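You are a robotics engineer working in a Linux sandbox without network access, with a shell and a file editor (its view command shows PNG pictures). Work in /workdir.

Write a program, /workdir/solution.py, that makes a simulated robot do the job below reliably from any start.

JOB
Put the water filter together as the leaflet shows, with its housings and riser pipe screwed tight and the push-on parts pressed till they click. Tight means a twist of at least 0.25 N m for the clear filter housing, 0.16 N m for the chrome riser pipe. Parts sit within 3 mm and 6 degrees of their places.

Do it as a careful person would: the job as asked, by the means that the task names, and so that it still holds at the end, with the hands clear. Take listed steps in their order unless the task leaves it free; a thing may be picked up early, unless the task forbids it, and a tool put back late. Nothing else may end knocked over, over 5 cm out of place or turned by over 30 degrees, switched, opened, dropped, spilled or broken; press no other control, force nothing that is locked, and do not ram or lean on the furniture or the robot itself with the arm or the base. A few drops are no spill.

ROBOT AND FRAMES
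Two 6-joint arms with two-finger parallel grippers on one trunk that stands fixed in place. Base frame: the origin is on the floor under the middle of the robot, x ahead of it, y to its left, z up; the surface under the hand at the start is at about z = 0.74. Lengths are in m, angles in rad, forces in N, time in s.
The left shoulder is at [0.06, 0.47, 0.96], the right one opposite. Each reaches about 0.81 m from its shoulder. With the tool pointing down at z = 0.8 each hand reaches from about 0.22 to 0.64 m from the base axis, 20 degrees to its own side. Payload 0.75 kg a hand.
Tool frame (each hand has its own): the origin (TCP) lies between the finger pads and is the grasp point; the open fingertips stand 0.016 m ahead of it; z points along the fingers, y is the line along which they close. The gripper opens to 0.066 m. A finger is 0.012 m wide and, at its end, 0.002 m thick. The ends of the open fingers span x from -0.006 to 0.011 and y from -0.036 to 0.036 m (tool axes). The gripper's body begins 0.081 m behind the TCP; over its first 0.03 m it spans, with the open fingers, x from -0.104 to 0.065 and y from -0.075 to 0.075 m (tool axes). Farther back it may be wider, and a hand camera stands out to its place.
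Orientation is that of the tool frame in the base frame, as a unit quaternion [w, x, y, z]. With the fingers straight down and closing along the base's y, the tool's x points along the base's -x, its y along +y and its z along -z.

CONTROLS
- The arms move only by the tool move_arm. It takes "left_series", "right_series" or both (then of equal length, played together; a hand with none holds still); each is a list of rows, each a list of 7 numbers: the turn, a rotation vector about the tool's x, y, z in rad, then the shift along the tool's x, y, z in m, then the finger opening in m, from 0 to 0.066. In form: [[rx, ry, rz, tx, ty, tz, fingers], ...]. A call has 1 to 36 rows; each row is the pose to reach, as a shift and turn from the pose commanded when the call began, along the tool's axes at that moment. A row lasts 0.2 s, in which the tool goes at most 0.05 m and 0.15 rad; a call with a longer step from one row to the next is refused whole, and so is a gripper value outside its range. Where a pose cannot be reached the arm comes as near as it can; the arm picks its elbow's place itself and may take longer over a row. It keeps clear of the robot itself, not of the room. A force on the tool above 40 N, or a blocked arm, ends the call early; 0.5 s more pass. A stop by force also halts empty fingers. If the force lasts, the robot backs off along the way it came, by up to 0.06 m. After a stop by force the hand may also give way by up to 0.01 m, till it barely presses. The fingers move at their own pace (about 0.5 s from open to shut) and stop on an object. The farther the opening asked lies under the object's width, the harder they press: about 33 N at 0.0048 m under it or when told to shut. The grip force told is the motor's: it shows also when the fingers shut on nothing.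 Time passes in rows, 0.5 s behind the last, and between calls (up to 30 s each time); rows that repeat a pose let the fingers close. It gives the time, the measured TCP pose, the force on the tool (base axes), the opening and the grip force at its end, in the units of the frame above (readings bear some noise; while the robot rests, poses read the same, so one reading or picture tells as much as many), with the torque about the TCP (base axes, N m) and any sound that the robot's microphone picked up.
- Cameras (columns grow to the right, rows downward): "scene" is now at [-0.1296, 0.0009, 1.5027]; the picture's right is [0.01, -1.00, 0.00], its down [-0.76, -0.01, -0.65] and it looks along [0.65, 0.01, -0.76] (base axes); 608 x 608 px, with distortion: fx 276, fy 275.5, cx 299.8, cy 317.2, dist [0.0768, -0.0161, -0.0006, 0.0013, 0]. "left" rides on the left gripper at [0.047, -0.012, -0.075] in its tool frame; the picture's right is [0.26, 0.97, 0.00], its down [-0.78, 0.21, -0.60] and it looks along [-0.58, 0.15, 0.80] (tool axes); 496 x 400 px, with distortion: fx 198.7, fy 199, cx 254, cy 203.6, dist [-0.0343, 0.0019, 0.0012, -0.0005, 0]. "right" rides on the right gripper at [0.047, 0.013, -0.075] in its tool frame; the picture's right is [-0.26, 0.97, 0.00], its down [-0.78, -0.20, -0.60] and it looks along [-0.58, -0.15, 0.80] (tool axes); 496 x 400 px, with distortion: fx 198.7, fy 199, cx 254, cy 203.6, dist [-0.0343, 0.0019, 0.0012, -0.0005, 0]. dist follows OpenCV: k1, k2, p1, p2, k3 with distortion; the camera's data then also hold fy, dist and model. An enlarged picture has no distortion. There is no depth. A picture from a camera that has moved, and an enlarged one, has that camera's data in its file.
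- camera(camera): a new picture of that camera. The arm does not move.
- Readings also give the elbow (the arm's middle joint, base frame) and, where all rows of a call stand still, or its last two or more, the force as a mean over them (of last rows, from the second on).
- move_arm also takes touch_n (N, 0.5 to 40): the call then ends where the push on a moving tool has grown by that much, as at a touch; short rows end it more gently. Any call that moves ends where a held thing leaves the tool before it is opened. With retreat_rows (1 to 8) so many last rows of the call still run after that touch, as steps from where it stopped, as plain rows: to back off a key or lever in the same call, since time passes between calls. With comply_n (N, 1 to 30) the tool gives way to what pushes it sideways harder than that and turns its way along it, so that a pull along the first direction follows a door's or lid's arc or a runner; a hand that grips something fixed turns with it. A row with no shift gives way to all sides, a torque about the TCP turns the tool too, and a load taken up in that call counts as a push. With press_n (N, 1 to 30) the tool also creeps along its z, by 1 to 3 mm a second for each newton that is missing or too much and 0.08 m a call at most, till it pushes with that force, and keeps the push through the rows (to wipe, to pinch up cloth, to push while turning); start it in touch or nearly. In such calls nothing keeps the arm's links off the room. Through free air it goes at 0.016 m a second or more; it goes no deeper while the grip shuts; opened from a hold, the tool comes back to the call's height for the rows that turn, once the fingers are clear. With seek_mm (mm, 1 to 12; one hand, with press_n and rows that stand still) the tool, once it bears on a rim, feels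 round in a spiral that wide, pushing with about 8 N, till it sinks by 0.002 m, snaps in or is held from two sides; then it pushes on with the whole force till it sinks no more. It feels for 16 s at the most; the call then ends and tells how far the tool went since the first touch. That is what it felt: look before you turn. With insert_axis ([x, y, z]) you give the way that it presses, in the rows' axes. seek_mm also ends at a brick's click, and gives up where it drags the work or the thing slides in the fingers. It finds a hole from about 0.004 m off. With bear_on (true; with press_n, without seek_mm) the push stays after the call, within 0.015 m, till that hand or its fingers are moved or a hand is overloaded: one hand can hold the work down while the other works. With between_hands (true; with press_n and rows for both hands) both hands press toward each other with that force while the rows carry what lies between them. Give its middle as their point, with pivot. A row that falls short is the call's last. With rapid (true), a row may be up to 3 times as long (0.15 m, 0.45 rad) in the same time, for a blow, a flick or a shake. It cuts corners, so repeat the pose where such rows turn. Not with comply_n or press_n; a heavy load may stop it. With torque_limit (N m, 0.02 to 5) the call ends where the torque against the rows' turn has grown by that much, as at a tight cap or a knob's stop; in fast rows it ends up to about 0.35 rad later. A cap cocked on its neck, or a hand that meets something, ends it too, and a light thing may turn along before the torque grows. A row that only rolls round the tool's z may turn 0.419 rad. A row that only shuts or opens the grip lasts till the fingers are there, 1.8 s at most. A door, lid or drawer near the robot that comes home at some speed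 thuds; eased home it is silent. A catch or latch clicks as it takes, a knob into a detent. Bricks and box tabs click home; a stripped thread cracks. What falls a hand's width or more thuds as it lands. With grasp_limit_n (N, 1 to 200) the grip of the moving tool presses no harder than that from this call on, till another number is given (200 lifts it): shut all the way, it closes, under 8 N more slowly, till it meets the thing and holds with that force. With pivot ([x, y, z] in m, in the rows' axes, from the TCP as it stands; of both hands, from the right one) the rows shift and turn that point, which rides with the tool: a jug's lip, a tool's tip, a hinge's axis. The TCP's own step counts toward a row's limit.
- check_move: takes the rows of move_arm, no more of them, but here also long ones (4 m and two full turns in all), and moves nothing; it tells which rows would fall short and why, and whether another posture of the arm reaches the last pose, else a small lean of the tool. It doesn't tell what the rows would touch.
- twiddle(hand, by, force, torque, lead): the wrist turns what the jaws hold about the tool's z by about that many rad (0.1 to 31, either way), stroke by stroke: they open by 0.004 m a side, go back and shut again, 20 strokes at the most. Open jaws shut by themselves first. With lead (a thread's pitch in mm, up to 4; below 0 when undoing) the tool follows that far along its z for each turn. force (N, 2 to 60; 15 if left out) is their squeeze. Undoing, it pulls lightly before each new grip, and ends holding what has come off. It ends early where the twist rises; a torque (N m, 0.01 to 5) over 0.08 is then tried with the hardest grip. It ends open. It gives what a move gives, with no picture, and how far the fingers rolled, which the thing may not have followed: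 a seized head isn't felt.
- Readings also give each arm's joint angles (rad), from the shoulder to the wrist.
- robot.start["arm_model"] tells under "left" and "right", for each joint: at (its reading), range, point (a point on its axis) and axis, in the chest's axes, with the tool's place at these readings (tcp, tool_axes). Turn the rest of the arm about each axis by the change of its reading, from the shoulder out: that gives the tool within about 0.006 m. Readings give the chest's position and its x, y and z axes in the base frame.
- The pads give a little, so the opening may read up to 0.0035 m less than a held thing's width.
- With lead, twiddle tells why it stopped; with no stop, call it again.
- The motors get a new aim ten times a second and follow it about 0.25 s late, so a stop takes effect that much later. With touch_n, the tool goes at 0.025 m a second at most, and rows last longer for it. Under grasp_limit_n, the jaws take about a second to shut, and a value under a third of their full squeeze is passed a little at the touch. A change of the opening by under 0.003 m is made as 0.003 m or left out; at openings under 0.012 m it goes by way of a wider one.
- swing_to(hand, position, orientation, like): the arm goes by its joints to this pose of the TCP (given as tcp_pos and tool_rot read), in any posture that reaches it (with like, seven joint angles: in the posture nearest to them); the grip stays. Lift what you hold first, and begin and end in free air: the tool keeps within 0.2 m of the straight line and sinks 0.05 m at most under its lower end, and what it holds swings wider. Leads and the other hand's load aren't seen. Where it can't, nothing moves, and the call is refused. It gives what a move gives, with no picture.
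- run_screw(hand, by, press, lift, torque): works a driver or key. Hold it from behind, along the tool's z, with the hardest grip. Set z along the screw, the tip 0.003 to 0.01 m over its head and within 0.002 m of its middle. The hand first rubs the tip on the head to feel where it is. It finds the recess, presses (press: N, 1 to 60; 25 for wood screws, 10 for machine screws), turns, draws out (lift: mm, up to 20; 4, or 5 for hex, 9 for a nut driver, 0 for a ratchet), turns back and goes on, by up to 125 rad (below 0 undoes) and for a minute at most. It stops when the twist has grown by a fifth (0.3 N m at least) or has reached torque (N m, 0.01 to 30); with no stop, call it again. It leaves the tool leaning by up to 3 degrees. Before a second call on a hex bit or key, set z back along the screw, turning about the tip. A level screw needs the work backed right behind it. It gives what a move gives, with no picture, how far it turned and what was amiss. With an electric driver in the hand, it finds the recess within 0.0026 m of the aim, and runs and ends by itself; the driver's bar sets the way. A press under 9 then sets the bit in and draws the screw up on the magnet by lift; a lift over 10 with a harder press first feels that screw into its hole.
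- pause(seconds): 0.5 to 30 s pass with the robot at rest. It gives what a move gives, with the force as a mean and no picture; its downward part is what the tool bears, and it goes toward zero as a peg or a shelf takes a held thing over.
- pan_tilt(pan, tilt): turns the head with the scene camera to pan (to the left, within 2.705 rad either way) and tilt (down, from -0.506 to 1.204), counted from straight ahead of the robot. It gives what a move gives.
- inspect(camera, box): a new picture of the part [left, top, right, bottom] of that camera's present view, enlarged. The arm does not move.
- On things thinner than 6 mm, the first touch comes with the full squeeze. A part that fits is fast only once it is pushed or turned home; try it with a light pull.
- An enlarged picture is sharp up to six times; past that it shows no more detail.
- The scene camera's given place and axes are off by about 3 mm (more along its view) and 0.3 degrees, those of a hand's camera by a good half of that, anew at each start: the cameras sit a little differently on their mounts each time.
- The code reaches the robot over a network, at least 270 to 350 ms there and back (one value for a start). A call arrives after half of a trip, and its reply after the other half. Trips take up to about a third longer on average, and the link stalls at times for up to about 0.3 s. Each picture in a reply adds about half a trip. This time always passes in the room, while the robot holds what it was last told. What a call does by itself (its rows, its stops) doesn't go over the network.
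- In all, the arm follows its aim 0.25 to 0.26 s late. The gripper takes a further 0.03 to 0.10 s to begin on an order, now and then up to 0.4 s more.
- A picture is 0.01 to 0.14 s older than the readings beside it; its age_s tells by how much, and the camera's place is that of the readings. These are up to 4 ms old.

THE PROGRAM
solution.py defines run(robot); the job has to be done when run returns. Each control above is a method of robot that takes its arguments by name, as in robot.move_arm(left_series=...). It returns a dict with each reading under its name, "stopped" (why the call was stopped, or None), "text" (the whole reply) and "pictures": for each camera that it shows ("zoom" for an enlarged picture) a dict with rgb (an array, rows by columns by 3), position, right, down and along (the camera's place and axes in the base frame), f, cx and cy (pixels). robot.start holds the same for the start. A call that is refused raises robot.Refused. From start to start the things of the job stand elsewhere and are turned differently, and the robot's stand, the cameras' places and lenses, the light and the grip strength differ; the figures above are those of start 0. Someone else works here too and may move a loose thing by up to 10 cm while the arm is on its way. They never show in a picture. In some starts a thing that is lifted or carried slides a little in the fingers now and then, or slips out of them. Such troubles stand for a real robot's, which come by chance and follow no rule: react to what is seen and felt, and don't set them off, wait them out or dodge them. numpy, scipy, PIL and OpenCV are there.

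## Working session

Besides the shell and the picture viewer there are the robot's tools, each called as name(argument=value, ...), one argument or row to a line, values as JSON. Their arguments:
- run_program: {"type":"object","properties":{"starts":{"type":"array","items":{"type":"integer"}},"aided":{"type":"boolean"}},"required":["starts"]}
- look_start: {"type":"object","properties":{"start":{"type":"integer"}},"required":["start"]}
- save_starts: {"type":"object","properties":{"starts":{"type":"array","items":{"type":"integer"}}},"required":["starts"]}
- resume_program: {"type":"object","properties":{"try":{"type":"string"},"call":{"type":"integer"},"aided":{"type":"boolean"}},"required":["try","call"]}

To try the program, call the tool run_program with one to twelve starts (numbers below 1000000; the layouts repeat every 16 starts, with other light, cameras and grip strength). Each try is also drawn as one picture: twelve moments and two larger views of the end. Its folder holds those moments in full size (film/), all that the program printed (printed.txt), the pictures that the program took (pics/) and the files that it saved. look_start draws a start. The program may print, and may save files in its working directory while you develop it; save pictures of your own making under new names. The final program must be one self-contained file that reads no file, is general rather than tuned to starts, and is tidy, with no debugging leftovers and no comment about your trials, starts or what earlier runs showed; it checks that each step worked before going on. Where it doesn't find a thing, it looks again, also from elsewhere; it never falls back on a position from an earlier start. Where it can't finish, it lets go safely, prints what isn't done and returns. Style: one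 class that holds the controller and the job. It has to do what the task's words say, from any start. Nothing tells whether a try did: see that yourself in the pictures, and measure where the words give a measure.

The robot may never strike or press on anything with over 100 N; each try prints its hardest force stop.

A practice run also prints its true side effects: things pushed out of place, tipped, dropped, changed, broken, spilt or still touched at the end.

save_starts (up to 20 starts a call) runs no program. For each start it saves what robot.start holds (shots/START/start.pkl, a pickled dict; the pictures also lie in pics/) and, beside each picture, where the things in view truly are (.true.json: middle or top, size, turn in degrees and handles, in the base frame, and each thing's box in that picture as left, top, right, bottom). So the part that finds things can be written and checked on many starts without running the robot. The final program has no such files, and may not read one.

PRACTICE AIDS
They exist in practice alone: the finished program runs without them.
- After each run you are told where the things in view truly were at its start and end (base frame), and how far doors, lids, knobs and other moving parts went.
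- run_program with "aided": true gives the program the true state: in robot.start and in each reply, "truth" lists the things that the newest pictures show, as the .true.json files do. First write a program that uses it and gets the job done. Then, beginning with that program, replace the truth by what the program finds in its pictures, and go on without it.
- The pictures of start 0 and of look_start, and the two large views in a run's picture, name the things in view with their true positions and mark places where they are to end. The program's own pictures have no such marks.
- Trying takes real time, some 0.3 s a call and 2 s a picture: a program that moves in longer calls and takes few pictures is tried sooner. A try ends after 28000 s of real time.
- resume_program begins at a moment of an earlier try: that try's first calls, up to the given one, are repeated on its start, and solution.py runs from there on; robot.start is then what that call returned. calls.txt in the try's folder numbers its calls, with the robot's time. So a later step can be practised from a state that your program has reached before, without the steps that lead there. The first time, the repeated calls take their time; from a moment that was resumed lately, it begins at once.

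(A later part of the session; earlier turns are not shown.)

```bash
cd /workdir; cat prog/a_geometry.py
```

```text
"""Assembles the water filter: rings, cartridges, housings, connector, riser, spout and knob.

Poses are 4 x 4 matrices in the robot's base frame. A part's own frame has its origin at the foot
of its axis and z up as it sits when fitted. The filter base has x from its socket to its stud.
"""
from functools import lru_cache, partial
from itertools import product
from types import SimpleNamespace

import cv2
import numpy as np
from scipy.ndimage import gaussian_filter1d
from scipy.spatial.transform import Rotation

PI = np.pi
UP = np.array([0, 0, 1.0])
TABLE = 0.74

# ---------------------------------------------------------------- poses


def spin(axis, angle):
    """Turn about the x (0), y (1) or z (2) axis, for any array of angles."""
    i, j = (axis + 1) % 3, (axis + 2) % 3
    T = np.zeros(np.shape(angle) + (4, 4)) + np.eye(4)
    T[..., i, i] = T[..., j, j] = np.cos(angle)
    T[..., j, i], T[..., i, j] = np.sin(angle), -np.sin(angle)
    return T


rx, ry, rz = (partial(spin, axis) for axis in range(3))


def at(x=0.0, y=0.0, z=0.0):
    T = np.zeros(np.broadcast(x, y, z).shape + (4, 4)) + np.eye(4)
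    T[..., 0, 3], T[..., 1, 3], T[..., 2, 3] = x, y, z
    return T


def pose(R, p):
    T = at(*p)
    T[:3, :3] = Rotation.from_matrix(R).as_matrix()
    return T


def nudge(x):
    """The pose for a rotation vector and a shift."""
    T = at(*x[3:6])
    T[:3, :3] = Rotation.from_rotvec(x[:3]).as_matrix()
    return T


def size_of(T):
    """The rotation vector and the shift of a pose."""
    return np.concatenate([Rotation.from_matrix(T[..., :3, :3]).as_rotvec(), T[..., :3, 3]], -1)


inv = np.linalg.inv


def apply(T, points):
    return points @ np.swapaxes(T[..., :3, :3], -1, -2) + (T[:3, 3] if T.ndim == 2 else T[..., None, :3, 3])


def norm(v):
    return np.linalg.norm(v, axis=-1)


def unit(v):
    return v / (norm(v)[..., None] + 1e-12)


def bearing(v):
    return np.arctan2(v[..., 1], v[..., 0])


def wrap(angle):
    return (angle + PI) % (2 * PI) - PI


def about(point, turn):
    """A turn, given in the base's axes, about a point."""
    return at(*point) @ turn @ at(*-point)


def between(A, B, step, turn=0.1):
    """Poses along the straight way from A to B, without A."""
    rotation, shift = size_of(B @ inv(A))[:3], B[:3, 3] - A[:3, 3]
    count = int(max(1, norm(shift) / step, norm(rotation) / turn)) + 1
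    return np.array([about(A[:3, 3], nudge(np.r_[rotation, shift] * k / count)) @ A for k in range(1, count + 1)])


def strides(poses):
    """How many rows of a move each step from one pose to the next takes up."""
    steps = size_of(inv(poses[:-1]) @ poses[1:])
    return np.maximum(norm(steps[:, :3]) / 0.138, norm(steps[:, 3:]) / 0.045)


def over(value):
    return np.maximum(value, 0)


def grid(*axes):
    return np.stack(np.meshgrid(*axes, indexing="ij"), -1).reshape(-1, len(axes))


def aim(heading, lean, roll=0.0):
    """Tool leaning from straight down toward heading. With roll 0 its camera is underneath."""
    return rz(heading) @ ry(PI - lean) @ rz(roll)


# ---------------------------------------------------------------- arms

HANDS = ("left", "right")
OTHER = {"left": "right", "right": "left"}
SIDE = {"left": -1, "right": 1}
SHOULDER = {"left": np.array([0.06, 0.47, 0.96]), "right": np.array([0.06, -0.47, 0.96])}
JOINT_LOW = np.array([-1.9, -1.75, 0.5, -2.95, 0.2, -2.97])
JOINT_HIGH = np.array([1.9, 1.19, 3.0, 2.95, 2.1, 2.97])
STIFFNESS = np.array([72, 255, 380, 100, 130, 10])
WIDE = 0.066


def links(hand, q):
    """Frames of the upper arm, the forearm, the wrist and the tool."""
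    side = SIDE[hand]
    upper = at(*SHOULDER[hand]) @ rz(side * q[..., 0]) @ ry(q[..., 1])
    fore = upper @ at(0.06, 0, 0.3) @ ry(q[..., 2] - PI / 2)
    wrist = fore @ at(0.3) @ rx(side * q[..., 3]) @ ry(q[..., 4])
    return upper, fore, wrist, wrist @ rx(side * q[..., 5]) @ at(0.2) @ ry(PI / 2)


def forward(hand, q):
    return links(hand, q)[3]


def inverse(hand, T):
    """Joint angles with the elbow up and the wrist bent forward; NaN beyond the arm's length."""
    side = SIDE[hand]
    wrist = T[..., :3, 3] - 0.2 * T[..., :3, 2] - SHOULDER[hand]
    upper, fore, slant = np.hypot(0.06, 0.3), 0.3, np.arctan2(0.06, 0.3)
    span = np.where(norm(wrist) < upper + fore, np.maximum(norm(wrist), 0.05), np.nan)
    shoulder = (np.arctan2(norm(wrist[..., :2]), wrist[..., 2]) - slant
                - np.arccos((upper ** 2 + span ** 2 - fore ** 2) / (2 * upper * span)))
    elbow = PI + slant - np.arccos((upper ** 2 + fore ** 2 - span ** 2) / (2 * upper * fore))
    M = ry(PI / 2 - shoulder - elbow) @ rz(-bearing(wrist)) @ T @ ry(-PI / 2)
    return np.stack([side * bearing(wrist), shoulder, elbow,
                     side * np.arctan2(M[..., 1, 0], -M[..., 2, 0]),
                     np.arccos(np.clip(M[..., 0, 0], -1, 1)),
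                     side * np.arctan2(M[..., 0, 1], M[..., 0, 2])], -1)


def strain(q):
    """How awkward a posture is; infinite where the joints can't take it."""
    cost = (over(0.9 - q[..., 2]) * 4 + over(0.45 - q[..., 4]) * 5 + over(q[..., 4] - 1.8) * 3
            + over(abs(q[..., 3]) - 1.2) * 0.6 + over(abs(q[..., 5]) - 2.6) * 2 + over(q[..., 1] - 1.05) * 6)
    return np.where(((q > JOINT_LOW) & (q < JOINT_HIGH)).all(-1), cost, np.inf)


def nearest_hand(point):
    return min(HANDS, key=lambda hand: norm(point - SHOULDER[hand]))


def skeleton(hand, q):
    """Points that lie within some centimetres of all of the forearm and the gripper."""
    _, fore, _, tool = links(hand, q)
    gripper = np.array([[0, 0, -20], [0, 0, -150], [0, 55, -85], [0, -55, -85], [-80, 0, -110], [40, 0, -80]]) / 1000
    return np.concatenate([apply(fore, grid([0, 0.1, 0.2, 0.3], [0], [0])), apply(tool, gripper)], -2)


def joint_axes(hand, q):
    upper, fore, wrist, tool = links(hand, q)
    side = SIDE[hand]
    axes = [side * UP, upper[:3, 1], fore[:3, 1], side * fore[:3, 0], wrist[:3, 1], side * wrist[:3, 0]]
    return np.array(axes), np.array([T[:3, 3] for T in (upper, upper, fore, wrist, wrist, wrist)]), tool


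def jacobian(hand, q):
    """Turn and shift of the tool for each joint's turn."""
    axes, points, tool = joint_axes(hand, q)
    return np.vstack([axes.T, np.cross(axes, tool[:3, 3] - points).T])


def slack(hand, q):
    """By how much each joint's command has to lead it: against its load, and against friction."""
    axes, points, tool = joint_axes(hand, q)
    masses = [(0.8, points[1] + 0.75 * (points[2] - points[1]), 1),
              (0.75, points[2] + 0.62 * (points[3] - points[2]), 2),
              (0.85, apply(tool, np.array([-0.01, 0, -0.115])), 5)]
    load = sum((axes * np.cross(centre - points, -9.81 * mass * UP)).sum(1) * (np.arange(6) <= last)
               for mass, centre, last in masses)
    sag = np.array([0, 4.2, 0, 0, 0, 0]) - np.array([0, 3.15, 1.7, 12, 12, 12]) * load
    friction = np.array([1.7, 7.4, 5, 4, 4.8, 2.8]) + np.array([0, 0.85, 0.6, 0, 0, 0]) * abs(load)
    return sag / 1000, friction / 1000


# The gripper's body as boxes in the tool frame (mm): x from, x to, half width in y, z from, z to.
GRIPPER = np.array([[-39, 31, 24, -100, -56], [-27, 27, 77, -98, -70], [25, 63, 25, -92, -66],
                    [-113, -35, 27, -132, -91], [-32, 32, 32, -215, -98]]) / 1000


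def finger_section(z):
    """A finger's extent in x and its thickness at this place along the tool."""
    back = np.clip((0.016 - z) / 0.064, 0, 1)
    return -0.002 - 0.025 * back, 0.008 + 0.019 * back, np.minimum(0.002 + 0.0346 * back, 0.03)


def in_gripper(points, opening, margin):
    x, y, z = points[..., 0], abs(points[..., 1]), points[..., 2]
    low, high, thick = finger_section(z)
    hit = ((z < 0.016 + margin) & (z > -0.07) & (x > low - margin) & (x < high + margin)
           & (y > opening / 2 - margin) & (y < opening / 2 + thick + margin))
    for x0, x1, half, z0, z1 in GRIPPER + 2 * margin * np.array([-1, 1, 1, -1, 1]):
        hit |= (x > x0) & (x < x1) & (y < half) & (z > z0) & (z < z1)
    return hit


def finger_points(play):
    """Points of the shut fingers and of the room that they take when opened by play."""
    points = []
    for z in np.array([16, 11, 4, -4, -13, -24, -36, -48, -60]) / 1000:
        low, high, thick = finger_section(z)
        ys = np.array([1e-6, (play / 2 + thick) / 2, play / 2 + thick])
        points.append(grid(np.linspace(low, high, 3), np.r_[ys, -ys], [z]))
    return np.concatenate(points)


def body_points():
    points = []
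    for x0, x1, half, z0, z1 in GRIPPER:
        low, high = np.array([x0, -half, z0]), np.array([x1, half, z1])
        box = grid(*[np.linspace(a, b, int((b - a) / 0.028) + 2) for a, b in zip(low, high)])
        points.append(box[(np.isclose(box, low) | np.isclose(box, high)).any(1)])
    return np.concatenate(points)


PLAY = 0.012
FINGERS, BODY = finger_points(PLAY), body_points()
FOREARM = grid(np.linspace(0.05, 0.33, 9), [-0.035, 0, 0.035], [-0.035, 0.035])


def fingers_at(width):
    return FINGERS + np.sign(FINGERS) * [0, 0.5, 0] * np.asarray(width)[..., None, None]
```

```bash
cd /workdir; cat prog/b_shapes.py prog/c_vision.py
```

```text
# ---------------------------------------------------------------- shapes

QUARTERS = (np.arange(4) + 0.5) / 4
RAY = np.r_[np.arange(1, 8), np.geomspace(8, 130, 22)][:, None, None] / 1000


def circle(angle):
    return np.stack([np.cos(angle), np.sin(angle), 0 * angle], -1)


def lathe(profile, colour=None, creases=(), place=np.eye(4)):
    """A turned piece. profile: radius and height in mm, from its foot round the outside to its top."""
    corners = np.array(profile, float) / 1000
    sides = np.diff(corners, axis=0)
    foot = corners[:, 1].min() - 0.001
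    section = np.zeros((int((corners[:, 1].max() - foot) * 4000) + 5, int(corners[:, 0].max() * 4000) + 5), np.uint8)
    cv2.fillPoly(section, [np.round((corners - [0, foot]) * 4000).astype(np.int32)], 1)
    skin = [r * circle(np.linspace(0, 2 * PI, int(r * 3500) + 2)) + z * UP
            for a, b in zip(corners, corners[1:]) for r, z in np.linspace(a, b, int(norm(b - a) / 0.0018) + 2)]
    return SimpleNamespace(corners=corners, lengths=norm(sides), normals=unit(sides[:, ::-1] * [1, -1]), foot=foot,
                           section=cv2.erode(section, np.ones((3, 3))) > 0, creases=creases, colour=colour,
                           place=place, skin=np.concatenate(skin), outline=lathe_outline)


def slab(half_x, half_y, height, radius=0, colour=None, place=np.eye(4)):
    """The top of a box whose edges are rounded by radius (mm)."""
    size = np.array([half_x, half_y, height, radius]) / 1000
    skin = grid(*[np.linspace(-half, half, int(half / 0.001) + 2) for half in size[:2]], [size[2]])
    return SimpleNamespace(size=size, section=None, colour=colour, place=place, skin=skin, outline=slab_outline)


def moved(piece, T):
    return SimpleNamespace(**{**vars(piece), "place": T @ piece.place})


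def shape(*pieces, extras=()):
    """Pieces are seen and solid; extras are only solid."""
    skins = [apply(piece.place, piece.skin) for piece in (*pieces, *extras)]
    skin = np.concatenate(skins).astype(np.float32)
    painted = [(piece.colour, points[np.random.default_rng(0).permutation(len(points))[:160]])
               for piece, points in zip(pieces, skins) if piece.colour]
    _, spread = np.unique(np.round(skin / 0.005).astype(int) @ [1, 1000, 1000000], return_index=True)
    centre = (skin.min(0) + skin.max(0)).astype(float) / 2
    return SimpleNamespace(pieces=pieces, skin=skin, hull=skin[spread], foot=skins[0], painted=painted,
                           centre=centre, radius=norm(skin - centre).max(), shiny=pieces[0].colour == "chrome")


def lathe_outline(piece, eye):
    """Short runs of four points along the edges: points, tangents, outward directions, is it a contour."""
    corners, normals, runs = piece.corners, piece.normals, []
    for k in range(1, len(corners) - 1):
        count = max(8, round(corners[k, 0] * 2 * PI / 0.006))
        out = circle((np.arange(count)[:, None] + QUARTERS) * 2 * PI / count)
        points = corners[k, 0] * out + corners[k, 1] * UP
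        view = eye - points.mean(1)
        before, after = (r * (out.mean(1) * view).sum(1) + z * view[:, 2] for r, z in normals[k - 1:k + 1])
        convex = normals[k - 1, 0] * normals[k, 1] > normals[k - 1, 1] * normals[k, 0]
        contour = (before * after < 0) & convex
        seen = contour | ((before > 0) & (after > 0) & (k in piece.creases))
        r, z = normals[k - 1] + normals[k]
        tangent = out[..., [1, 0, 2]] * [-1, 1, 0]
        runs.append((points[seen], tangent[seen], (r * out + z * UP)[seen], contour[seen]))
    for k, (r, z) in enumerate(normals):
        count = round(piece.lengths[k] / 0.005)
        graze = (corners[k, 0] - z * (eye[2] - corners[k, 1]) / max(r, 0.3)) / max(norm(eye[:2]), 1e-6)
        if count and r > 0.3 and abs(graze) < 0.98:
            steps = ((np.arange(count)[:, None] + QUARTERS) / count)[..., None]
            along = corners[k] + steps * (corners[k + 1] - corners[k])
            for out in circle(bearing(eye) + np.arccos(graze) * np.array([-1, 1])):
                points = along[..., :1] * out + along[..., 1:] * UP
                runs.append((points, 0 * points + r * UP - z * out, 0 * points + r * out + z * UP, np.ones(count, bool)))
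    return runs


def slab_outline(piece, eye):
    half_x, half_y, height, radius = piece.size
    runs = []
    for k, out in enumerate(circle(np.arange(4) * PI / 2)):
        half, reach = (half_x, half_y) if k % 2 else (half_y, half_x)
        along, count = np.cross(UP, out), int(half / 0.0032)
        middle = out * (reach - radius) + (height - radius) * UP
        view = eye - middle - along * ((eye - middle) @ along)
        across = unit(np.cross(along, view))
        graze = radius / norm(view) * unit(view) + across * np.sign(across @ out)
        if graze[2] > 0 or radius == 0:
            steps = ((np.arange(count)[:, None] + QUARTERS) / count * 2 - 1)[..., None]
            points = middle + radius * graze + along * steps * (half - 0.005)
            runs.append((points, 0 * points + along, 0 * points + graze, np.ones(count, bool)))
    return runs


def within(thing, points):
    """Which points, given in the shape's frame, lie in its turned pieces."""
    hit = np.zeros(points.shape[:-1], bool)
    for piece in thing.pieces:
        if piece.section is not None:
            local = apply(inv(piece.place), points)
            rows, columns = piece.section.shape
            hit |= piece.section[np.clip(np.rint((local[..., 2] - piece.foot) * 4000).astype(int), 0, rows - 1),
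                                 np.minimum(np.rint(norm(local[..., :2]) * 4000).astype(int), columns - 1)]
    return hit


def facing(thing, points, eye):
    return ~within(thing, points + RAY * unit(eye - points)).any(0)


def outline(thing, eye):
    runs = []
    for piece in thing.pieces:
        R = piece.place[:3, :3].T
        runs += [(points @ R + piece.place[:3, 3], tangents @ R, outward @ R, contour)
                 for points, tangents, outward, contour in piece.outline(piece, apply(inv(piece.place), eye))]
    runs = [np.concatenate(column) for column in zip(*runs)]
    seen = facing(thing, runs[0][:, 1:3].mean(1), eye)
    return [column[seen] for column in runs]


BOSS = [(0, 31), (21.3, 31), (21.3, 42), (19, 43.8), (17.16, 43.8), (17.16, 32), (4.96, 32), (4.96, 46), (3, 48), (0, 48)]
BOSS_X, SOCKET_X, STUD_X = (-0.078, 0.0, 0.078), -0.136, 0.138
BASE = shape(slab(158, 45.22, 32.1, 7.7, "white"),
             *[lathe(BOSS, None, (4, 7), at(x)) for x in BOSS_X],
             lathe([(0, 31), (9.9, 31), (9.9, 44), (6.5, 44), (4.42, 42.2), (4.42, 33), (0, 33)], None, (4,), at(SOCKET_X)),
             lathe([(0, 31), (5.1, 31), (5.1, 40), (3.5, 41.7), (0, 41.7)], None, (), at(STUD_X)))
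BOARD_RIM = [slab(150, 1.5, 11, place=at(y=y)) for y in (-0.1185, 0.1185)] + \
            [slab(1.5, 120, 11, place=at(x)) for x in (-0.1485, 0.1485)]
GREEN_BOARD = shape(slab(150, 120, 8, 0, "mint"), *[slab(2, 110, 15, place=at(x)) for x in (-0.085, -0.055)], extras=BOARD_RIM)
BEIGE_BOARD = shape(slab(150, 120, 8, 0, "beige"),
                    lathe([(0, 8), (5, 8), (5, 17), (4, 18), (0, 18)], None, (3,), at(-0.01, -0.06)),
                    lathe([(0, 8), (9, 8), (9, 22), (4.5, 22), (4.5, 9), (0, 9)], None, (2, 3), at(-0.1, 0.07)), extras=BOARD_RIM)
LEAFLET = shape(slab(153, 210, 2, 0, "white", ry(-PI / 3) @ at(0.153)), extras=[slab(97, 210, 3, place=at(0.097))])


def cartridge(colour):
    return shape(lathe([(5.2, 0), (15, 0), (15, 6), (14.3, 6.5), (14.3, 73.5), (15, 74), (15, 80), (7, 80), (5.2, 78),
                        (5.2, 0)], colour, (6, 7)))


# In the order in which they are looked for: the plainest colours first.
SHAPES = {
    "ring": shape(lathe([(22.5, 0.1), (22.6, 0), (26.5, 0), (26.5, 4), (22.5, 4), (22.5, 0.1), (22.6, 0)], "red")),
    "housing": shape(lathe([(21.6, 0), (26.7, 0), (26.7, 20), (25.4, 20), (21.6, 20), (21.6, 0), (26.7, 0)], "blue", (2,)),
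                     lathe([(0, 20), (25.4, 20), (25.4, 77.4), (24, 83), (20.4, 87.5), (16, 90.2), (11, 91), (0, 91)])),
    "knob": shape(lathe([(0, 0), (12.7, 0), (12.7, 12.7), (10.5, 16), (0, 16)], "blue")),
    "connector": shape(lathe([(0, 12), (9, 12), (9, 27), (8, 28), (4, 28), (4, 32), (4.9, 32), (4.1, 37.2), (4.8, 37.3),
                              (3.5, 43), (0, 43)], "orange", (1,)),
                       lathe([(0, 0), (2.3, 0), (4, 1.8), (4, 12), (0, 12)], "orange")),
    "green": cartridge("green"), "black": cartridge("black"), "white": cartridge("white"),
    "riser": shape(lathe([(0, 0), (13.8, 0), (13.8, 15), (11, 18), (0, 18)], "chrome"),
                   lathe([(0, 18), (7.5, 18), (7.5, 76), (5, 76), (5, 86.3), (3.3, 88), (0, 88)], "chrome")),
    "spout": shape(lathe([(0, 0), (12, 0), (12, 27.5), (3.5, 27.5), (3.5, 35.5), (2.3, 36.7), (0, 36.7)], "chrome"),
                   lathe([(0, 11), (4.5, 11), (4.5, 48), (0, 48)], "chrome", (), at(z=0.0195) @ rx(PI / 2 - 0.06)),
                   lathe([(0, 4.7), (4.5, 4.7), (4.5, 14.3), (0, 14.3)], "chrome", (), at(y=-0.0552))),
}


# ---------------------------------------------------------------- pictures

MIX = np.array([[0.2, 0.25, 0.15], [0.7, -0.7, 0], [0.4, 0.4, -0.8]], np.float32)
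UNSEEN = (255, 0, 255)
FIT_ROUNDS = ((7, 3.5), (6, 2.5), (4, 1.5), (3, 1), (3, 0.8))


def as_view(picture):
    """A picture with its lens, and with the pose that the robot tells for its camera."""
    told = pose(np.column_stack([picture["right"], picture["down"], picture["along"]]), picture["position"])
    return SimpleNamespace(rgb=picture["rgb"], told=told, pose=told, dist=picture.get("dist"),
                           focal=np.array([picture["f"], picture.get("fy", picture["f"])]),
                           middle=np.array([picture["cx"], picture["cy"]]), hides=None, play=1e-5)


def project(view, points):
    local = apply(inv(view.pose), points)
    xy = local[..., :2] / np.maximum(local[..., 2:], 1e-3)
    if view.dist is not None:
        k1, k2, p1, p2, k3 = view.dist
        r2 = np.minimum((xy ** 2).sum(-1, keepdims=True), 4)
        xy = xy * (1 + r2 * (k1 + r2 * (k2 + r2 * k3)) + 2 * (xy @ [[p2], [p1]])) + r2 * [p2, p1]
    return xy * view.focal + view.middle


def on_level(view, pixel, z):
    """Where the ray through a pixel of an undistorted picture meets a level."""
    ray = view.pose[:3, :3] @ np.r_[(pixel - view.middle) / view.focal, 1]
    return view.pose[:3, 3] + ray * (z - view.pose[2, 3]) / ray[2]


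def scale_at(view, point):
    """Pixels to the metre."""
    return view.focal[0] / max(apply(inv(view.pose), point)[2], 0.02)


def in_frame(view, pixels):
    return ((pixels > 3) & (pixels < np.array(view.rgb.shape[1::-1]) - 4)).all(-1)


def seen_edges(view, thing, T):
    """The shape's edges that the picture can show: points, pixels, outward normals, is it a contour."""
    points, tangents, outward, contour = outline(thing, apply(inv(T), view.pose[:3, 3]))
    points = apply(T, points)
    pixels = project(view, points)
    along, out = (project(view, points + 1e-4 * way @ T[:3, :3].T) - pixels for way in (tangents, outward))
    normals = unit(along)[..., ::-1] * [1, -1]
    normals *= np.where((out * normals).sum((1, 2)) < 0, -1, 1)[:, None, None]
    seen = in_frame(view, pixels).all(1) & (norm(along).min(1) > 2.5e-5 * scale_at(view, apply(T, thing.centre)))
    if view.hides:
        seen[seen] = ~view.hides(points[seen].mean(1))
    return points[seen], pixels[seen], normals[seen], contour[seen]


def nearest_edges(view, pixels, normals, reach, sigma, step, shiny):
    """For each run of points, how far off the likeliest edge lies, and how clear it is (0 to 1).

    The outline of a shiny thing is fainter than what it mirrors, so there the outermost edge counts.
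    """
    offsets = np.arange(-reach, reach + 6 * shiny + 0.25, 0.5)
    probes = (pixels[:, :, None] + step * offsets[:, None] * normals[:, :, None]).astype(np.float32)
    colours = cv2.remap(view.rgb, probes.reshape(-1, len(offsets), 2), None, cv2.INTER_LINEAR, None, cv2.BORDER_REPLICATE)
    tones = colours.reshape(len(pixels), 4, -1, 3).mean(1) @ MIX.T
    slope = 2 * norm(gaussian_filter1d(tones, 1.1 if shiny else 1.4, axis=1, order=1, mode="nearest"))
    peaks = slope[:, 1:-1] * ((slope[:, 1:-1] >= slope[:, :-2]) & (slope[:, 1:-1] > slope[:, 2:]))
    clear, appeal, count = peaks / (peaks + (3 if shiny else 8)), np.sqrt(peaks), 4 * reach - 1
    if shiny:
        appeal = clear = 1.25 * clear[:, :count] * (1 - 0.9 * np.max([clear[:, k:k + count] for k in range(3, 13)], 0))
    best = (appeal * np.exp(-0.5 * (offsets[1:count + 1] / sigma) ** 2)).argmax(1)
    rows = np.arange(len(best))
    a, b, c = (slope[rows, best + k] for k in range(3))
    return step * (offsets[best + 1] + 0.25 * np.clip((a - c) / (a - 2 * b + c - 1e-9), -1, 1)), clear[rows, best]


def fit(views, thing, T, prior, guess=None, shifts=None):
    """Lays the shape's edges on those of the pictures.

    prior is the covariance of a turn about the shape's centre and a shift, around the pose T. The fit begins
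    at guess, displaced in some pictures by shifts ({index: pixels}). Each picture may slide by its play (m).
    """
    centre = apply(T, thing.centre)
    scales = [scale_at(view, centre) for view in views]
    belief = np.diag(np.r_[np.zeros(6), np.repeat([(view.play * scale) ** -2 for view, scale in zip(views, scales)], 2)])
    belief[:6, :6] = inv(prior)
    x = np.zeros(len(belief))
    if guess is not None:
        x[:6] = size_of(about(-centre, guess @ inv(T)))
    for reach, sigma in ((0, 2),) * bool(shifts) + FIT_ROUNDS:
        rows = []
        for k in range(len(views)) if reach else shifts:
            view, step = views[k], max(1.0, 0.0004 * scales[k])
            points, pixels, normals, _ = seen_edges(view, thing, about(centre, nudge(x)) @ T)
            if len(points) < 4:
                continue
            if reach:
                found, clear = nearest_edges(view, pixels + x[6 + 2 * k:8 + 2 * k], normals, reach, sigma, step, thing.shiny)
            else:
                found, clear = normals.mean(1) @ shifts[k], np.full(len(points), 0.5)
            pull = np.stack([((project(view, points + 1e-5 * way) - pixels) * normals).sum(2) / 1e-5 for way in np.eye(3)], -1)
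            J = np.zeros((len(points), len(x)))
            J[:, :6] = np.concatenate([np.cross(points - centre - x[3:6], pull), pull], -1).mean(1)
            J[:, 6 + 2 * k:8 + 2 * k] = normals.mean(1)
            rows.append((J / step, found / step, clear))
        if not rows:
            return SimpleNamespace(pose=T, centre=centre, offset=np.zeros(6), cov=prior, quality=0.0, count=0)
        J, found, clear = (np.concatenate(column) for column in zip(*rows))
        change, miss = np.zeros(len(x)), found * bool(reach)
        for _ in range(5):
            weight = clear / (miss ** 2 + sigma ** 2 / 4) / 4
            information = J.T @ (J * weight[:, None]) + belief
            change = np.linalg.solve(information, J.T @ (weight * found) - belief @ x)
            miss = found - J @ change
        x = x + change
    return SimpleNamespace(pose=about(centre, nudge(x)) @ T, centre=centre, offset=x[:6], cov=inv(information)[:6, :6],
                           quality=(clear * np.exp(-0.5 * (miss / 0.7) ** 2)).sum() / (len(miss) + 3), count=len(miss))


def search(view, thing, poses, reach, coarse, paints=None):
    """Slides the shape, in each pose, over the picture by up to reach pixels: (score, pose, shift), best first."""
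    templates = []
    for T in poses:
        _, pixels, normals, contour = seen_edges(view, thing, T)
        if len(pixels) < 6:
            continue
        pixels, normals = pixels.mean(1), normals.mean(1)
        parts = [(pixels, np.rint(bearing(normals) / PI * 8).astype(int) % 8, 1.0)]
        if paints:
            eye, inner = apply(inv(T), view.pose[:3, 3]), np.concatenate([points for _, points in thing.painted])
            inner = apply(T, inner[facing(thing, inner, eye)])
            outer = (pixels + 2.5 * coarse * normals)[contour]
            parts += [(project(view, inner), 8, 1.0), (outer, 8, -0.6)]
        templates.append((T, [part for part in parts if len(part[0])]))
    if not templates:
        return []
    span = int(reach / coarse) + 1
    every = np.concatenate([pixels for _, parts in templates for pixels, _, _ in parts])
    corner = np.floor(every.min(0) / coarse - span - 2) * coarse
    size = (np.ceil((every.max(0) - corner) / coarse) + span + 3).astype(int)
    to_window = np.array([[1, 0, -corner[0]], [0, 1, -corner[1]]]) / coarse

    def window(image):
        image = cv2.GaussianBlur(image, (0, 0), 0.5 * coarse)
        return cv2.warpAffine(image, to_window, tuple(size), borderMode=cv2.BORDER_REPLICATE).astype(np.float32)

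    tones = window(view.rgb) @ MIX.T
    dx, dy = cv2.Sobel(tones, -1, 1, 0) / 8, cv2.Sobel(tones, -1, 0, 1) / 8
    slopes = [norm(dx * float(np.cos(a)) + dy * float(np.sin(a))) for a in np.arange(8) * PI / 8]
    layers = [slope / (slope + 8) - 0.5 * cross / (cross + 8) for slope, cross in zip(slopes, slopes[4:] + slopes[:4])]
    if paints:
        layers.append(window(paints[thing.painted[0][0]]) / 255)
    results = []
    for T, parts in templates:
        score = np.zeros((2 * span + 1, 2 * span + 1), np.float32)
        for pixels, which, weight in parts:
            cells = np.rint((pixels - corner) / coarse).astype(int) - span
            total = np.zeros_like(score)
            for (u, v), k in zip(cells.tolist(), np.broadcast_to(which, len(cells)).tolist()):
                total += layers[k][v:v + len(score), u:u + len(score)]
            score += total * (weight / len(cells))
        _, best, _, cell = cv2.minMaxLoc(score)
        results.append((best, T, (np.array(cell) - span) * coarse))
    return sorted(results, key=lambda result: -result[0])


def track(views, thing, T, prior):
    """The best fit of a shape that lies somewhere within the covariance prior of the pose T."""
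    centre = apply(T, thing.centre)
    count = int(min(30, (np.trace(prior[:3, :3]) * thing.radius ** 2) / 0.002 ** 2))
    turns = np.random.default_rng(0).multivariate_normal(np.zeros(6), prior, count)
    poses = [T] + [about(centre, nudge(turn)) @ T for turn in turns]
    reach = 0.004 + 2 * np.sqrt(np.linalg.eigvalsh(prior[3:, 3:]).max())
    starts = [(T, None)]
    for k, view in enumerate(views):
        scale = scale_at(view, centre)
        matches = search(view, thing, poses, reach * scale, max(2, scale * 0.0008))
        starts += [(guess, {k: shift}) for _, guess, shift in matches[:1 + 2 // len(views)]]
    return max((fit(views, thing, T, prior, *start) for start in starts), key=lambda result: result.quality)


def plan_view(views):
    """Joins pictures of one camera into one that looks straight down on the table."""
    eye, step, size = views[0].pose[:3, 3], 0.0008, (1700, 1000)
    plan = as_view({"rgb": None, "position": eye, "right": [0, -1, 0], "down": [-1, 0, 0], "along": [0, 0, -1],
                    "f": (eye[2] - TABLE) / step, "cx": (0.68 - eye[1]) / step, "cy": (0.98 - eye[0]) / step})
    coarse = grid(0.98 - (np.arange(size[1] // 10) * 10 + 4.5) * step, 0.68 - (np.arange(size[0] // 10) * 10 + 4.5) * step, [TABLE])
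    plan.rgb, total = np.zeros((*size[::-1], 3), np.uint8), np.zeros(size[::-1], np.float32)
    for view in views:
        pixels = cv2.resize(project(view, coarse).reshape(size[1] // 10, -1, 2).astype(np.float32), size)
        border = np.minimum(pixels, np.float32(view.rgb.shape[1::-1]) - pixels).min(2)
        weight = np.clip(border - 3, 0, 1 if view is views[-1] else 40) ** 2
        part, shared = cv2.remap(view.rgb, pixels, None, cv2.INTER_CUBIC), (total * weight)[::8, ::8] > 0
        gain = np.median((plan.rgb[::8, ::8][shared] + 1.0) / (part[::8, ::8][shared] + 1.0)) if shared.any() else 1
        plan.rgb = cv2.blendLinear(plan.rgb, cv2.convertScaleAbs(part, alpha=gain), total, weight)
        total += weight
    plan.rgb[total == 0] = UNSEEN
    return plan
```

```bash
cd /workdir; cat prog/d_survey.py prog/e_grasps.py
```

```text
# ---------------------------------------------------------------- the table as a map of heights

CELL = 0.002
MAP_CORNER, MAP_SIZE = np.array([-0.1, -0.9]), (600, 900)
DECK = np.array([0.155, 0, 0.835])


def cells(points):
    index = ((points[..., :2] - MAP_CORNER) / CELL).astype(int)
    return np.clip(index[..., 0], 0, MAP_SIZE[0] - 1), np.clip(index[..., 1], 0, MAP_SIZE[1] - 1)


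def relief(things):
    heights = np.full(MAP_SIZE, TABLE, np.float32)
    heights[:cells(DECK)[0]] = DECK[2]
    for shoulder in SHOULDER.values():
        cv2.circle(heights, np.array(cells(shoulder))[::-1].tolist(), 55, 0.92, -1)
    for thing in things:
        points = apply(thing.pose, thing.shape.skin)
        np.maximum.at(heights, cells(points), points[:, 2].astype(np.float32))
    return cv2.morphologyEx(heights, cv2.MORPH_CLOSE, np.ones((2, 2)), anchor=(0, 0))


def widened(heights, radius):
    size = 2 * round(abs(radius) / CELL) + 1
    return (cv2.dilate if radius > 0 else cv2.erode)(heights, cv2.getStructuringElement(cv2.MORPH_ELLIPSE, (size, size)))


def laid(thing, turn):
    """The shape so turned, with its centre over the origin and its lowest point at height 0."""
    x, y, _ = apply(turn, thing.centre)
    return at(-x, -y, -apply(turn, thing.skin)[:, 2].min()) @ turn


def set_down(thing, T, heights):
    """The pose T, raised or lowered until the shape's first piece rests on the map."""
    foot = apply(T, thing.foot)
    foot = foot[foot[:, 2] < foot[:, 2].min() + 0.0004]
    return at(z=np.percentile(heights[cells(foot)], 92) - foot[:, 2].min()) @ T


# The ways in which each part can rest: its turn, over what range its heading matters, and how likely it is.
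UPRIGHT = (np.eye(4), 0, 1)
RESTS = {
    "ring": [UPRIGHT], "housing": [UPRIGHT, (ry(1.595), 2 * PI, 1)], "connector": [(ry(PI / 2), 2 * PI, 1)],
    **{colour: [UPRIGHT, (ry(PI / 2), PI, 1)] for colour in ("white", "black", "green")},
    "riser": [UPRIGHT, (ry(1.675), 2 * PI, 1)], "knob": [UPRIGHT, (ry(PI), 0, 0.85), (ry(PI / 2), 2 * PI, 0.9)],
    "spout": [(np.eye(4), 2 * PI, 0.8), (rx(0.15) @ ry(PI / 2), 2 * PI, 1), (rx(0.15) @ ry(-PI / 2), 2 * PI, 1)],
}


# ---------------------------------------------------------------- finding things

# Where each paint lies in (green - red, blue - green) / brightness, its spread there, and its range of brightness.
PAINTS = {
    "red": (-0.8, -0.03, 0.16, 0.15, 9), "orange": (-0.57, -0.3, 0.14, 0.2, 9), "blue": (0.24, 0.6, 0.2, 0.12, 9),
    "green": (0.62, -0.45, 0.18, 0.12, 9), "mint": (0.24, -0.17, 0.14, 0.25, 9), "black": (0, 0, 9, -1, 0.22),
    "white": (-0.01, -0.02, 0.07, 0.68, 9), "chrome": (-0.02, -0.02, 0.07, 0.2, 9), "wood": (-0.12, -0.18, 0.07, 0.4, 9),
}


def white_in(rgb):
    """The colour that white has in a picture of the table."""
    pixels = rgb[::4, ::4].reshape(-1, 3) + 1.0
    pixels = pixels[(pixels.max(1) < 245) & (pixels.min(1) >= np.median(pixels.min(1)))]
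    pale = pixels[:, 2] ** 2 / pixels[:, 0]
    return np.median(pixels[pale >= np.percentile(pale, 88)], 0)


def paints_in(rgb, white):
    """For each paint, a picture of how much each pixel looks like it."""
    smooth = cv2.GaussianBlur(rgb, (0, 0), 1)
    red, green, blue = cv2.split(smooth / np.float32(white))
    bright = np.maximum(np.maximum(red, green), blue) + 0.02
    a, b = (green - red) / bright, (blue - green) / bright
    paints = {}
    for name, (a0, b0, spread, low, high) in PAINTS.items():
        like = np.exp(-0.5 * (((a - a0) ** 2 + (b - b0) ** 2) / spread ** 2) ** 2)
        paints[name] = np.uint8(255 * like * np.clip(np.minimum(bright - low, high - bright) / 0.08 + 0.5, 0, 1))
    yellow = cv2.blur(a - 0.75 * b, (7, 7))
    paints["beige"] = np.uint8(paints["wood"] * np.clip((yellow - np.median(yellow[::4, ::4])) / 0.04, 0, 1))
    busy = cv2.blur(abs(bright - cv2.blur(bright, (9, 9))), (9, 9))
    paints["chrome"] = np.uint8(paints["chrome"] * np.clip(busy / 0.03 - 0.3, 0, 1))
    glare = cv2.morphologyEx(np.uint8(smooth[..., 0] > 248), cv2.MORPH_OPEN, np.ones((55, 55))) > 0
    paints["wood"][glare], paints["white"][glare] = 255, 0
    return paints


def strike_out(view, paints, thing, T):
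    """Takes a thing that has been found out of the paints that it could show."""
    mask = np.zeros(view.rgb.shape[:2], np.uint8)
    points = thing.hull if thing.radius < 0.1 else np.r_[thing.hull, thing.hull * [1, 1, 0]]
    cv2.fillConvexPoly(mask, cv2.convexHull(np.int32(project(view, apply(T, points)))), 1)
    mask = cv2.dilate(mask, np.ones((9, 9))) > 0
    for name, paint in paints.items():
        if thing is LEAFLET or name in ("white", "chrome", *dict(thing.painted)):
            paint[mask] = 0


def patches(view, paints, thing, count):
    """The middles of the largest patches of a shape's paint."""
    radius = thing.radius * scale_at(view, on_level(view, np.array(view.rgb.shape[1::-1]) / 2, TABLE))
    mass = cv2.resize(paints[thing.painted[0][0]], None, fx=0.25, fy=0.25, interpolation=cv2.INTER_AREA)
    mass = cv2.GaussianBlur(mass / np.float32(255), (0, 0), radius / 8)
    seeds, first = [], mass.max()
    while len(seeds) < count and mass.max() > max(0.3 * first, 0.04):
        cell = cv2.minMaxLoc(mass)[3]
        seeds.append(np.array(cell) * 4 + 1.5)
        cv2.circle(mass, cell, int(radius / 4) + 1, 0, -1)
    return seeds


def resting_prior(shift, height, lean, turn=0.15):
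    return np.diag([lean, lean, turn, shift, shift, height]) ** 2


def slid(view, thing, T, shift):
    """The pose T, moved at its height so that the shape shifts by so many pixels."""
    centre = apply(T, thing.centre)
    return at(*(on_level(view, project(view, centre) + shift, centre[2]) - centre)) @ T


def best_fit(views, paints, thing, poses, prior, coarse):
    """Of these first guesses, the one that comes to match the pictures best: (score, pose)."""
    results = [fit(views, thing, T, prior) for T in poses]
    scores = [2 * result.quality + sum(match[0] for match in search(views[0], thing, [result.pose], 0, coarse, paints))
              for result in results]
    return (max(scores), results[np.argmax(scores)].pose) if results else (0.0, None)


def locate_large(view, paints, thing, span):
    """The best place in a plan view for a shape that stands on the table, turned by up to span: (score, pose)."""
    found, guesses = [], []
    for y in (-0.4, 0, 0.4):
        found += search(view, thing, at(0.55, y, TABLE) @ rz(np.arange(-span, span, 0.08)), 300, 6, paints)[:3]
    for _, T, shift in sorted(found, key=lambda match: -match[0])[:4]:
        T = slid(view, thing, T, shift)
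        for _, U, shift in search(view, thing, T @ rz(np.arange(-3, 4) * 0.02), 30, 2, paints)[:1]:
            guesses.append(slid(view, thing, U, shift))
    return best_fit([view], paints, thing, guesses, resting_prior(0.008, 0.001, 0.003), 2)


def locate(views, paints, kind, seed, heights):
    """The best resting place for a part whose paint shows near the seed in the first picture: (score, pose)."""
    view, thing, best = views[0], SHAPES[kind], (0.0, None)
    painted = np.concatenate([points for _, points in thing.painted]).mean(0)
    scale = scale_at(view, on_level(view, seed, TABLE + 0.02))
    coarse = max(2, scale * 0.001)
    for turn, span, likely in RESTS[kind]:
        poses, lying = [], at(z=TABLE + 0.008) @ laid(thing, turn)
        for heading in np.arange(0, span + 1e-6, min(0.011 / thing.radius, 0.26)):
            middle = apply(rz(heading) @ lying, painted)
            poses.append(at(*(on_level(view, seed, middle[2]) - middle)) @ rz(heading) @ lying)
        guesses, matches = [], search(view, thing, poses, 1.3 * thing.radius * scale, coarse, paints)
        opposite = [match for match in matches if match[1][:3, 2] @ matches[0][1][:3, 2] < -0.8]
        for _, T, shift in matches[:3] + opposite[:2]:
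            T = slid(view, thing, T, shift)
            rested = set_down(thing, T, heights)
            guesses.append(slid(view, thing, rested, project(view, apply(T, thing.centre)) - project(view, apply(rested, thing.centre))))
        score, T = best_fit(views, paints, thing, guesses, resting_prior(0.005, 0.004, 0.08), coarse)
        best = max(best, (score * likely, T), key=lambda match: match[0])
    return best


SIGHT_LINE = np.r_[np.arange(1.5, 30, 1.5), np.geomspace(30, 500, 45)][:, None, None] / 1000


def blocker(eye, heights, arms, loads):
    """A test for points that the eye can't see behind the map, the arms (links, opening) and their loads."""
    def hides(points):
        probes = points + np.minimum(SIGHT_LINE, norm(eye - points)[:, None] - 0.035) * unit(eye - points)
        hit = probes[..., 2] < heights[cells(probes)] - 0.001
        hit[:2] = False
        for (upper, fore, _, tool), opening in arms:
            hit |= in_gripper(apply(inv(tool), probes), opening, 0.001)
            hit |= (abs(apply(inv(fore), probes) - [0.15, 0, 0]) < [0.2, 0.04, 0.04]).all(-1)
            hit |= (abs(apply(inv(upper), probes) - [0, 0, 0.15]) < [0.06, 0.06, 0.2]).all(-1)
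        for load in loads:
            hit |= within(load.shape, apply(inv(load.pose), probes))
        return hit.any(0)
    return hides


# ---------------------------------------------------------------- grasps

STANDOFF, CRUISE = 0.065, 0.86
AZIMUTHS = np.arange(24) * PI / 12
LEANS = (0, 0.2, 0.4, 0.6, 0.8, 1.0, 1.2, 1.4)

# Where a part can be held: height, width, and how much less good that is than the best hold.
CARTRIDGE_HOLDS = [(0.064, 0.0286, 0), (0.045, 0.0286, 0.4)]
HOLDS = {
    "ring": [(-0.001, 0.004, 0), (0.001, 0.004, 0.7), (0.003, 0.004, 1.2)],
    "white": CARTRIDGE_HOLDS, "black": CARTRIDGE_HOLDS, "green": CARTRIDGE_HOLDS,
    "housing": [(0.062, 0.0508, 0), (0.046, 0.0508, 0.4)],
    "connector": [(0.019, 0.018, 0), (0.022, 0.018, 0.3)],
    "riser": [(0.05, 0.015, 0), (0.066, 0.015, 0.3), (0.034, 0.015, 0.4)],
    "spout": [(0.007, 0.024, 0), (0.013, 0.024, 0), (0.019, 0.024, 0), (0.033, 0.007, 2)],
    "knob": [(0.009, 0.0256, 0)],
}


def hold(z, lean, roll, reach, y=0.0):
    """The tool in a part's frame, when the part's axis passes between the pads, reach beyond the TCP."""
    return at(0, y, z) @ aim(0, lean, roll) @ at(-0.003, 0, -reach)


@lru_cache(maxsize=None)
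def grasps(kind):
    """All the ways to hold a part, each at all azimuths: tool poses in its frame, widths and costs."""
    leans = {"ring": LEANS[1:6], "knob": np.arange(0, 3.1, 0.2)}.get(kind, LEANS)
    reaches = {"ring": (0.016,), "housing": (0.002,)}.get(kind, (0.005, 0.0085, 0.012))
    found = []
    for (z, width, cost), lean, roll, reach in product(HOLDS[kind], leans, (0, PI), reaches):
        poses = rz(AZIMUTHS) @ hold(z, lean, roll, reach, 0.0245 * (kind == "ring"))
        points = apply(inv(poses if kind == "spout" else poses[:1]), SHAPES[kind].hull)
        clash = (in_gripper(points, width + 0.003, 0) | in_gripper(points, width + PLAY, 0)).any(1)
        cost += 0.4 * lean + 12 * (reach - reaches[0]) + 1.2e4 * (reach - reaches[0]) ** 2
        if not clash.all():
            found.append((poses, width, np.where(clash, np.inf, np.full(len(poses), cost))))
    return [np.array(column) for column in zip(*found)]


def obstacles(things):
    """The map of heights, widened by several margins (mm)."""
    heights = relief(things)
    return {margin: widened(heights, margin / 1000) for margin in (-2, 2, 6, 14, 28)}


def depth_in(heights, points):
    """How far the deepest of each set of points lies in the map."""
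    return (heights[cells(points)] - points[..., 2]).max(-1)


def crowding(maps, hand, q, tools, widths):
    """How close the arm comes to other things in each of these poses; infinite where it would hit them."""
    body = np.concatenate([apply(tools, BODY), apply(links(hand, q)[1], FOREARM)], -2)
    cost = np.where(depth_in(maps[14], body) > -0.006, np.inf, 0.7 * (depth_in(maps[28], body) > -0.02))
    free = np.isfinite(cost)
    fingers = apply(tools[free], fingers_at(widths[free]))
    where = cells(fingers)
    depth = {margin: (maps[margin][where] - fingers[..., 2]).max(-1) for margin in (-2, 2, 6, 14)}
    cost[free] += (np.where(depth[-2] > 0.0015, np.inf, 0) + 0.4 * (depth[2] > -0.0015)
                   + np.clip((depth[2] - 0.001) * 1200, 0, 5) + np.clip((depth[6] - 0.002) * 200, 0, 1.2)
                   + np.clip((depth[14] - 0.003) * 50, 0, 0.4))
    return cost


def best_pair(kind, picks, places, on_seat):
    """The best hand and grasp for a pick and a place, and how the part is spun about its axis at the place."""
    poses, widths, costs = grasps(kind)
    spins = (AZIMUTHS - AZIMUTHS[:, None] + PI / 2) % (2 * PI) - PI / 2
    if kind != "spout":
        turning = 0 * spins
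    else:
        turning = np.where(on_seat & (spins > -0.6) & (spins < PI + 0.6), 2 + 0.5 * abs(spins), np.inf)
        np.fill_diagonal(turning, 0)
    totals = {hand: (costs + picks[hand])[:, :, None] + places[hand][:, None] + turning for hand in picks if hand in places}
    hand = min(totals, key=lambda hand: totals[hand].min())
    k, before, after = np.unravel_index(totals[hand].argmin(), totals[hand].shape)
    return {"cost": totals[hand].min(), "hand": hand, "grasp": poses[k, before], "width": widths[k], "spin": spins[before, after]}


def best_stretch(costs, lengths):
    """The run of samples that best combines length and ease: (cost, first index, last index)."""
    options = [(costs[k:k + n + 1].max() + costs[k:k + n + 1].mean() + 14 / n, k, k + n)
               for n in lengths for k in range(len(costs) - n)]
    return min(options)


# ---------------------------------------------------------------- the job

def fitting(kind, x, stops, rest, seat, **ways):
    """A step. Heights of the part's foot over the table: where it meets things, where it rests, where it ends."""
    return SimpleNamespace(kind=kind, x=x, stops=stops, rest=rest, seat=seat,
                           **{"reach": 0.69, "pitch": 0, "strokes": (), "shoulder": None, **ways})


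def strokes(z, width, reach, angle, squeeze, tight=None):
    """Turning by a grip at this height; it ends after angle, or when the twist stays above tight (N m)."""
    return SimpleNamespace(z=z, width=width, reach=reach, angle=angle, squeeze=squeeze, tight=tight)


LEAFLET_STEPS = [
    [fitting("ring", x, (0.044,), 0.0475, 0.030) for x in BOSS_X],
    [fitting(colour, x, (0.048,), 0.030, 0.030) for colour, x in zip(("white", "black", "green"), BOSS_X)],
    [fitting("housing", x, (0.11, 0.044), 0.0425, 0.0335, reach=0.68, pitch=0.003,
             strokes=[strokes(0.06, 0.0508, 0.002, 17.8, 20), strokes(0.06, 0.0508, 0.002, 9, 26, 0.26)])
     for x in BOSS_X],
    [fitting("connector", SOCKET_X, (0.044,), 0.035, 0.0325, shoulder=(0.028, 0.01))],
    [fitting("riser", STUD_X, (0.042,), 0.036, 0.030, reach=0.675, pitch=0.0015,
             strokes=[strokes(0.062, 0.015, 0.003, 24, 20), strokes(0.01, 0.0276, 0.009, 9, 200, 0.18)])],
    [fitting("spout", STUD_X, (0.118,), 0.1085, 0.1065, shoulder=(0.0275, 0.007))],
    [fitting("knob", STUD_X, (0.1435,), 0.135, 0.133, shoulder=(0.016, 0))],
]
PIVOT_X, BOSS_WIDTH = 0.145, 0.0426
SWIVEL = strokes(0.033, 0.007, 0.012, 0, 200)

# The unknowns: the base's place and turn, the scene camera's error, and for each arm the errors of its joints,
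# of its camera's mount and of its shoulder's place.
SLOTS = {"scene": slice(3, 9), "left": slice(9, 24), "right": slice(24, 39)}
DOUBT = np.r_[10, 10, 30, 5, 5, 5, 3, 3, 5, [25, 10, 12, 45, 45, 45, 3, 3, 3, 1.5, 1.5, 2, 2, 2, 2] * 2] / 1000
DRIFT = np.r_[0.15, 0.15, 0.8, np.zeros(6), [0.3, 0.3, 0.3, 0.6, 0.6, 0.6, *np.zeros(9)] * 2] / 1000

# The scene camera's enlarged pictures of the table: middle and size. The last one fills the gaps.
TILES = [(0.405, y, 0.42) for y in (0.39, 0.13, -0.13, -0.39)] + [(0.72, y, 0.51) for y in (0.35, 0, -0.35)] + [(0.6, 0, 1.7)]
PLAUSIBLE, SURE = 1.2, 1.6
```

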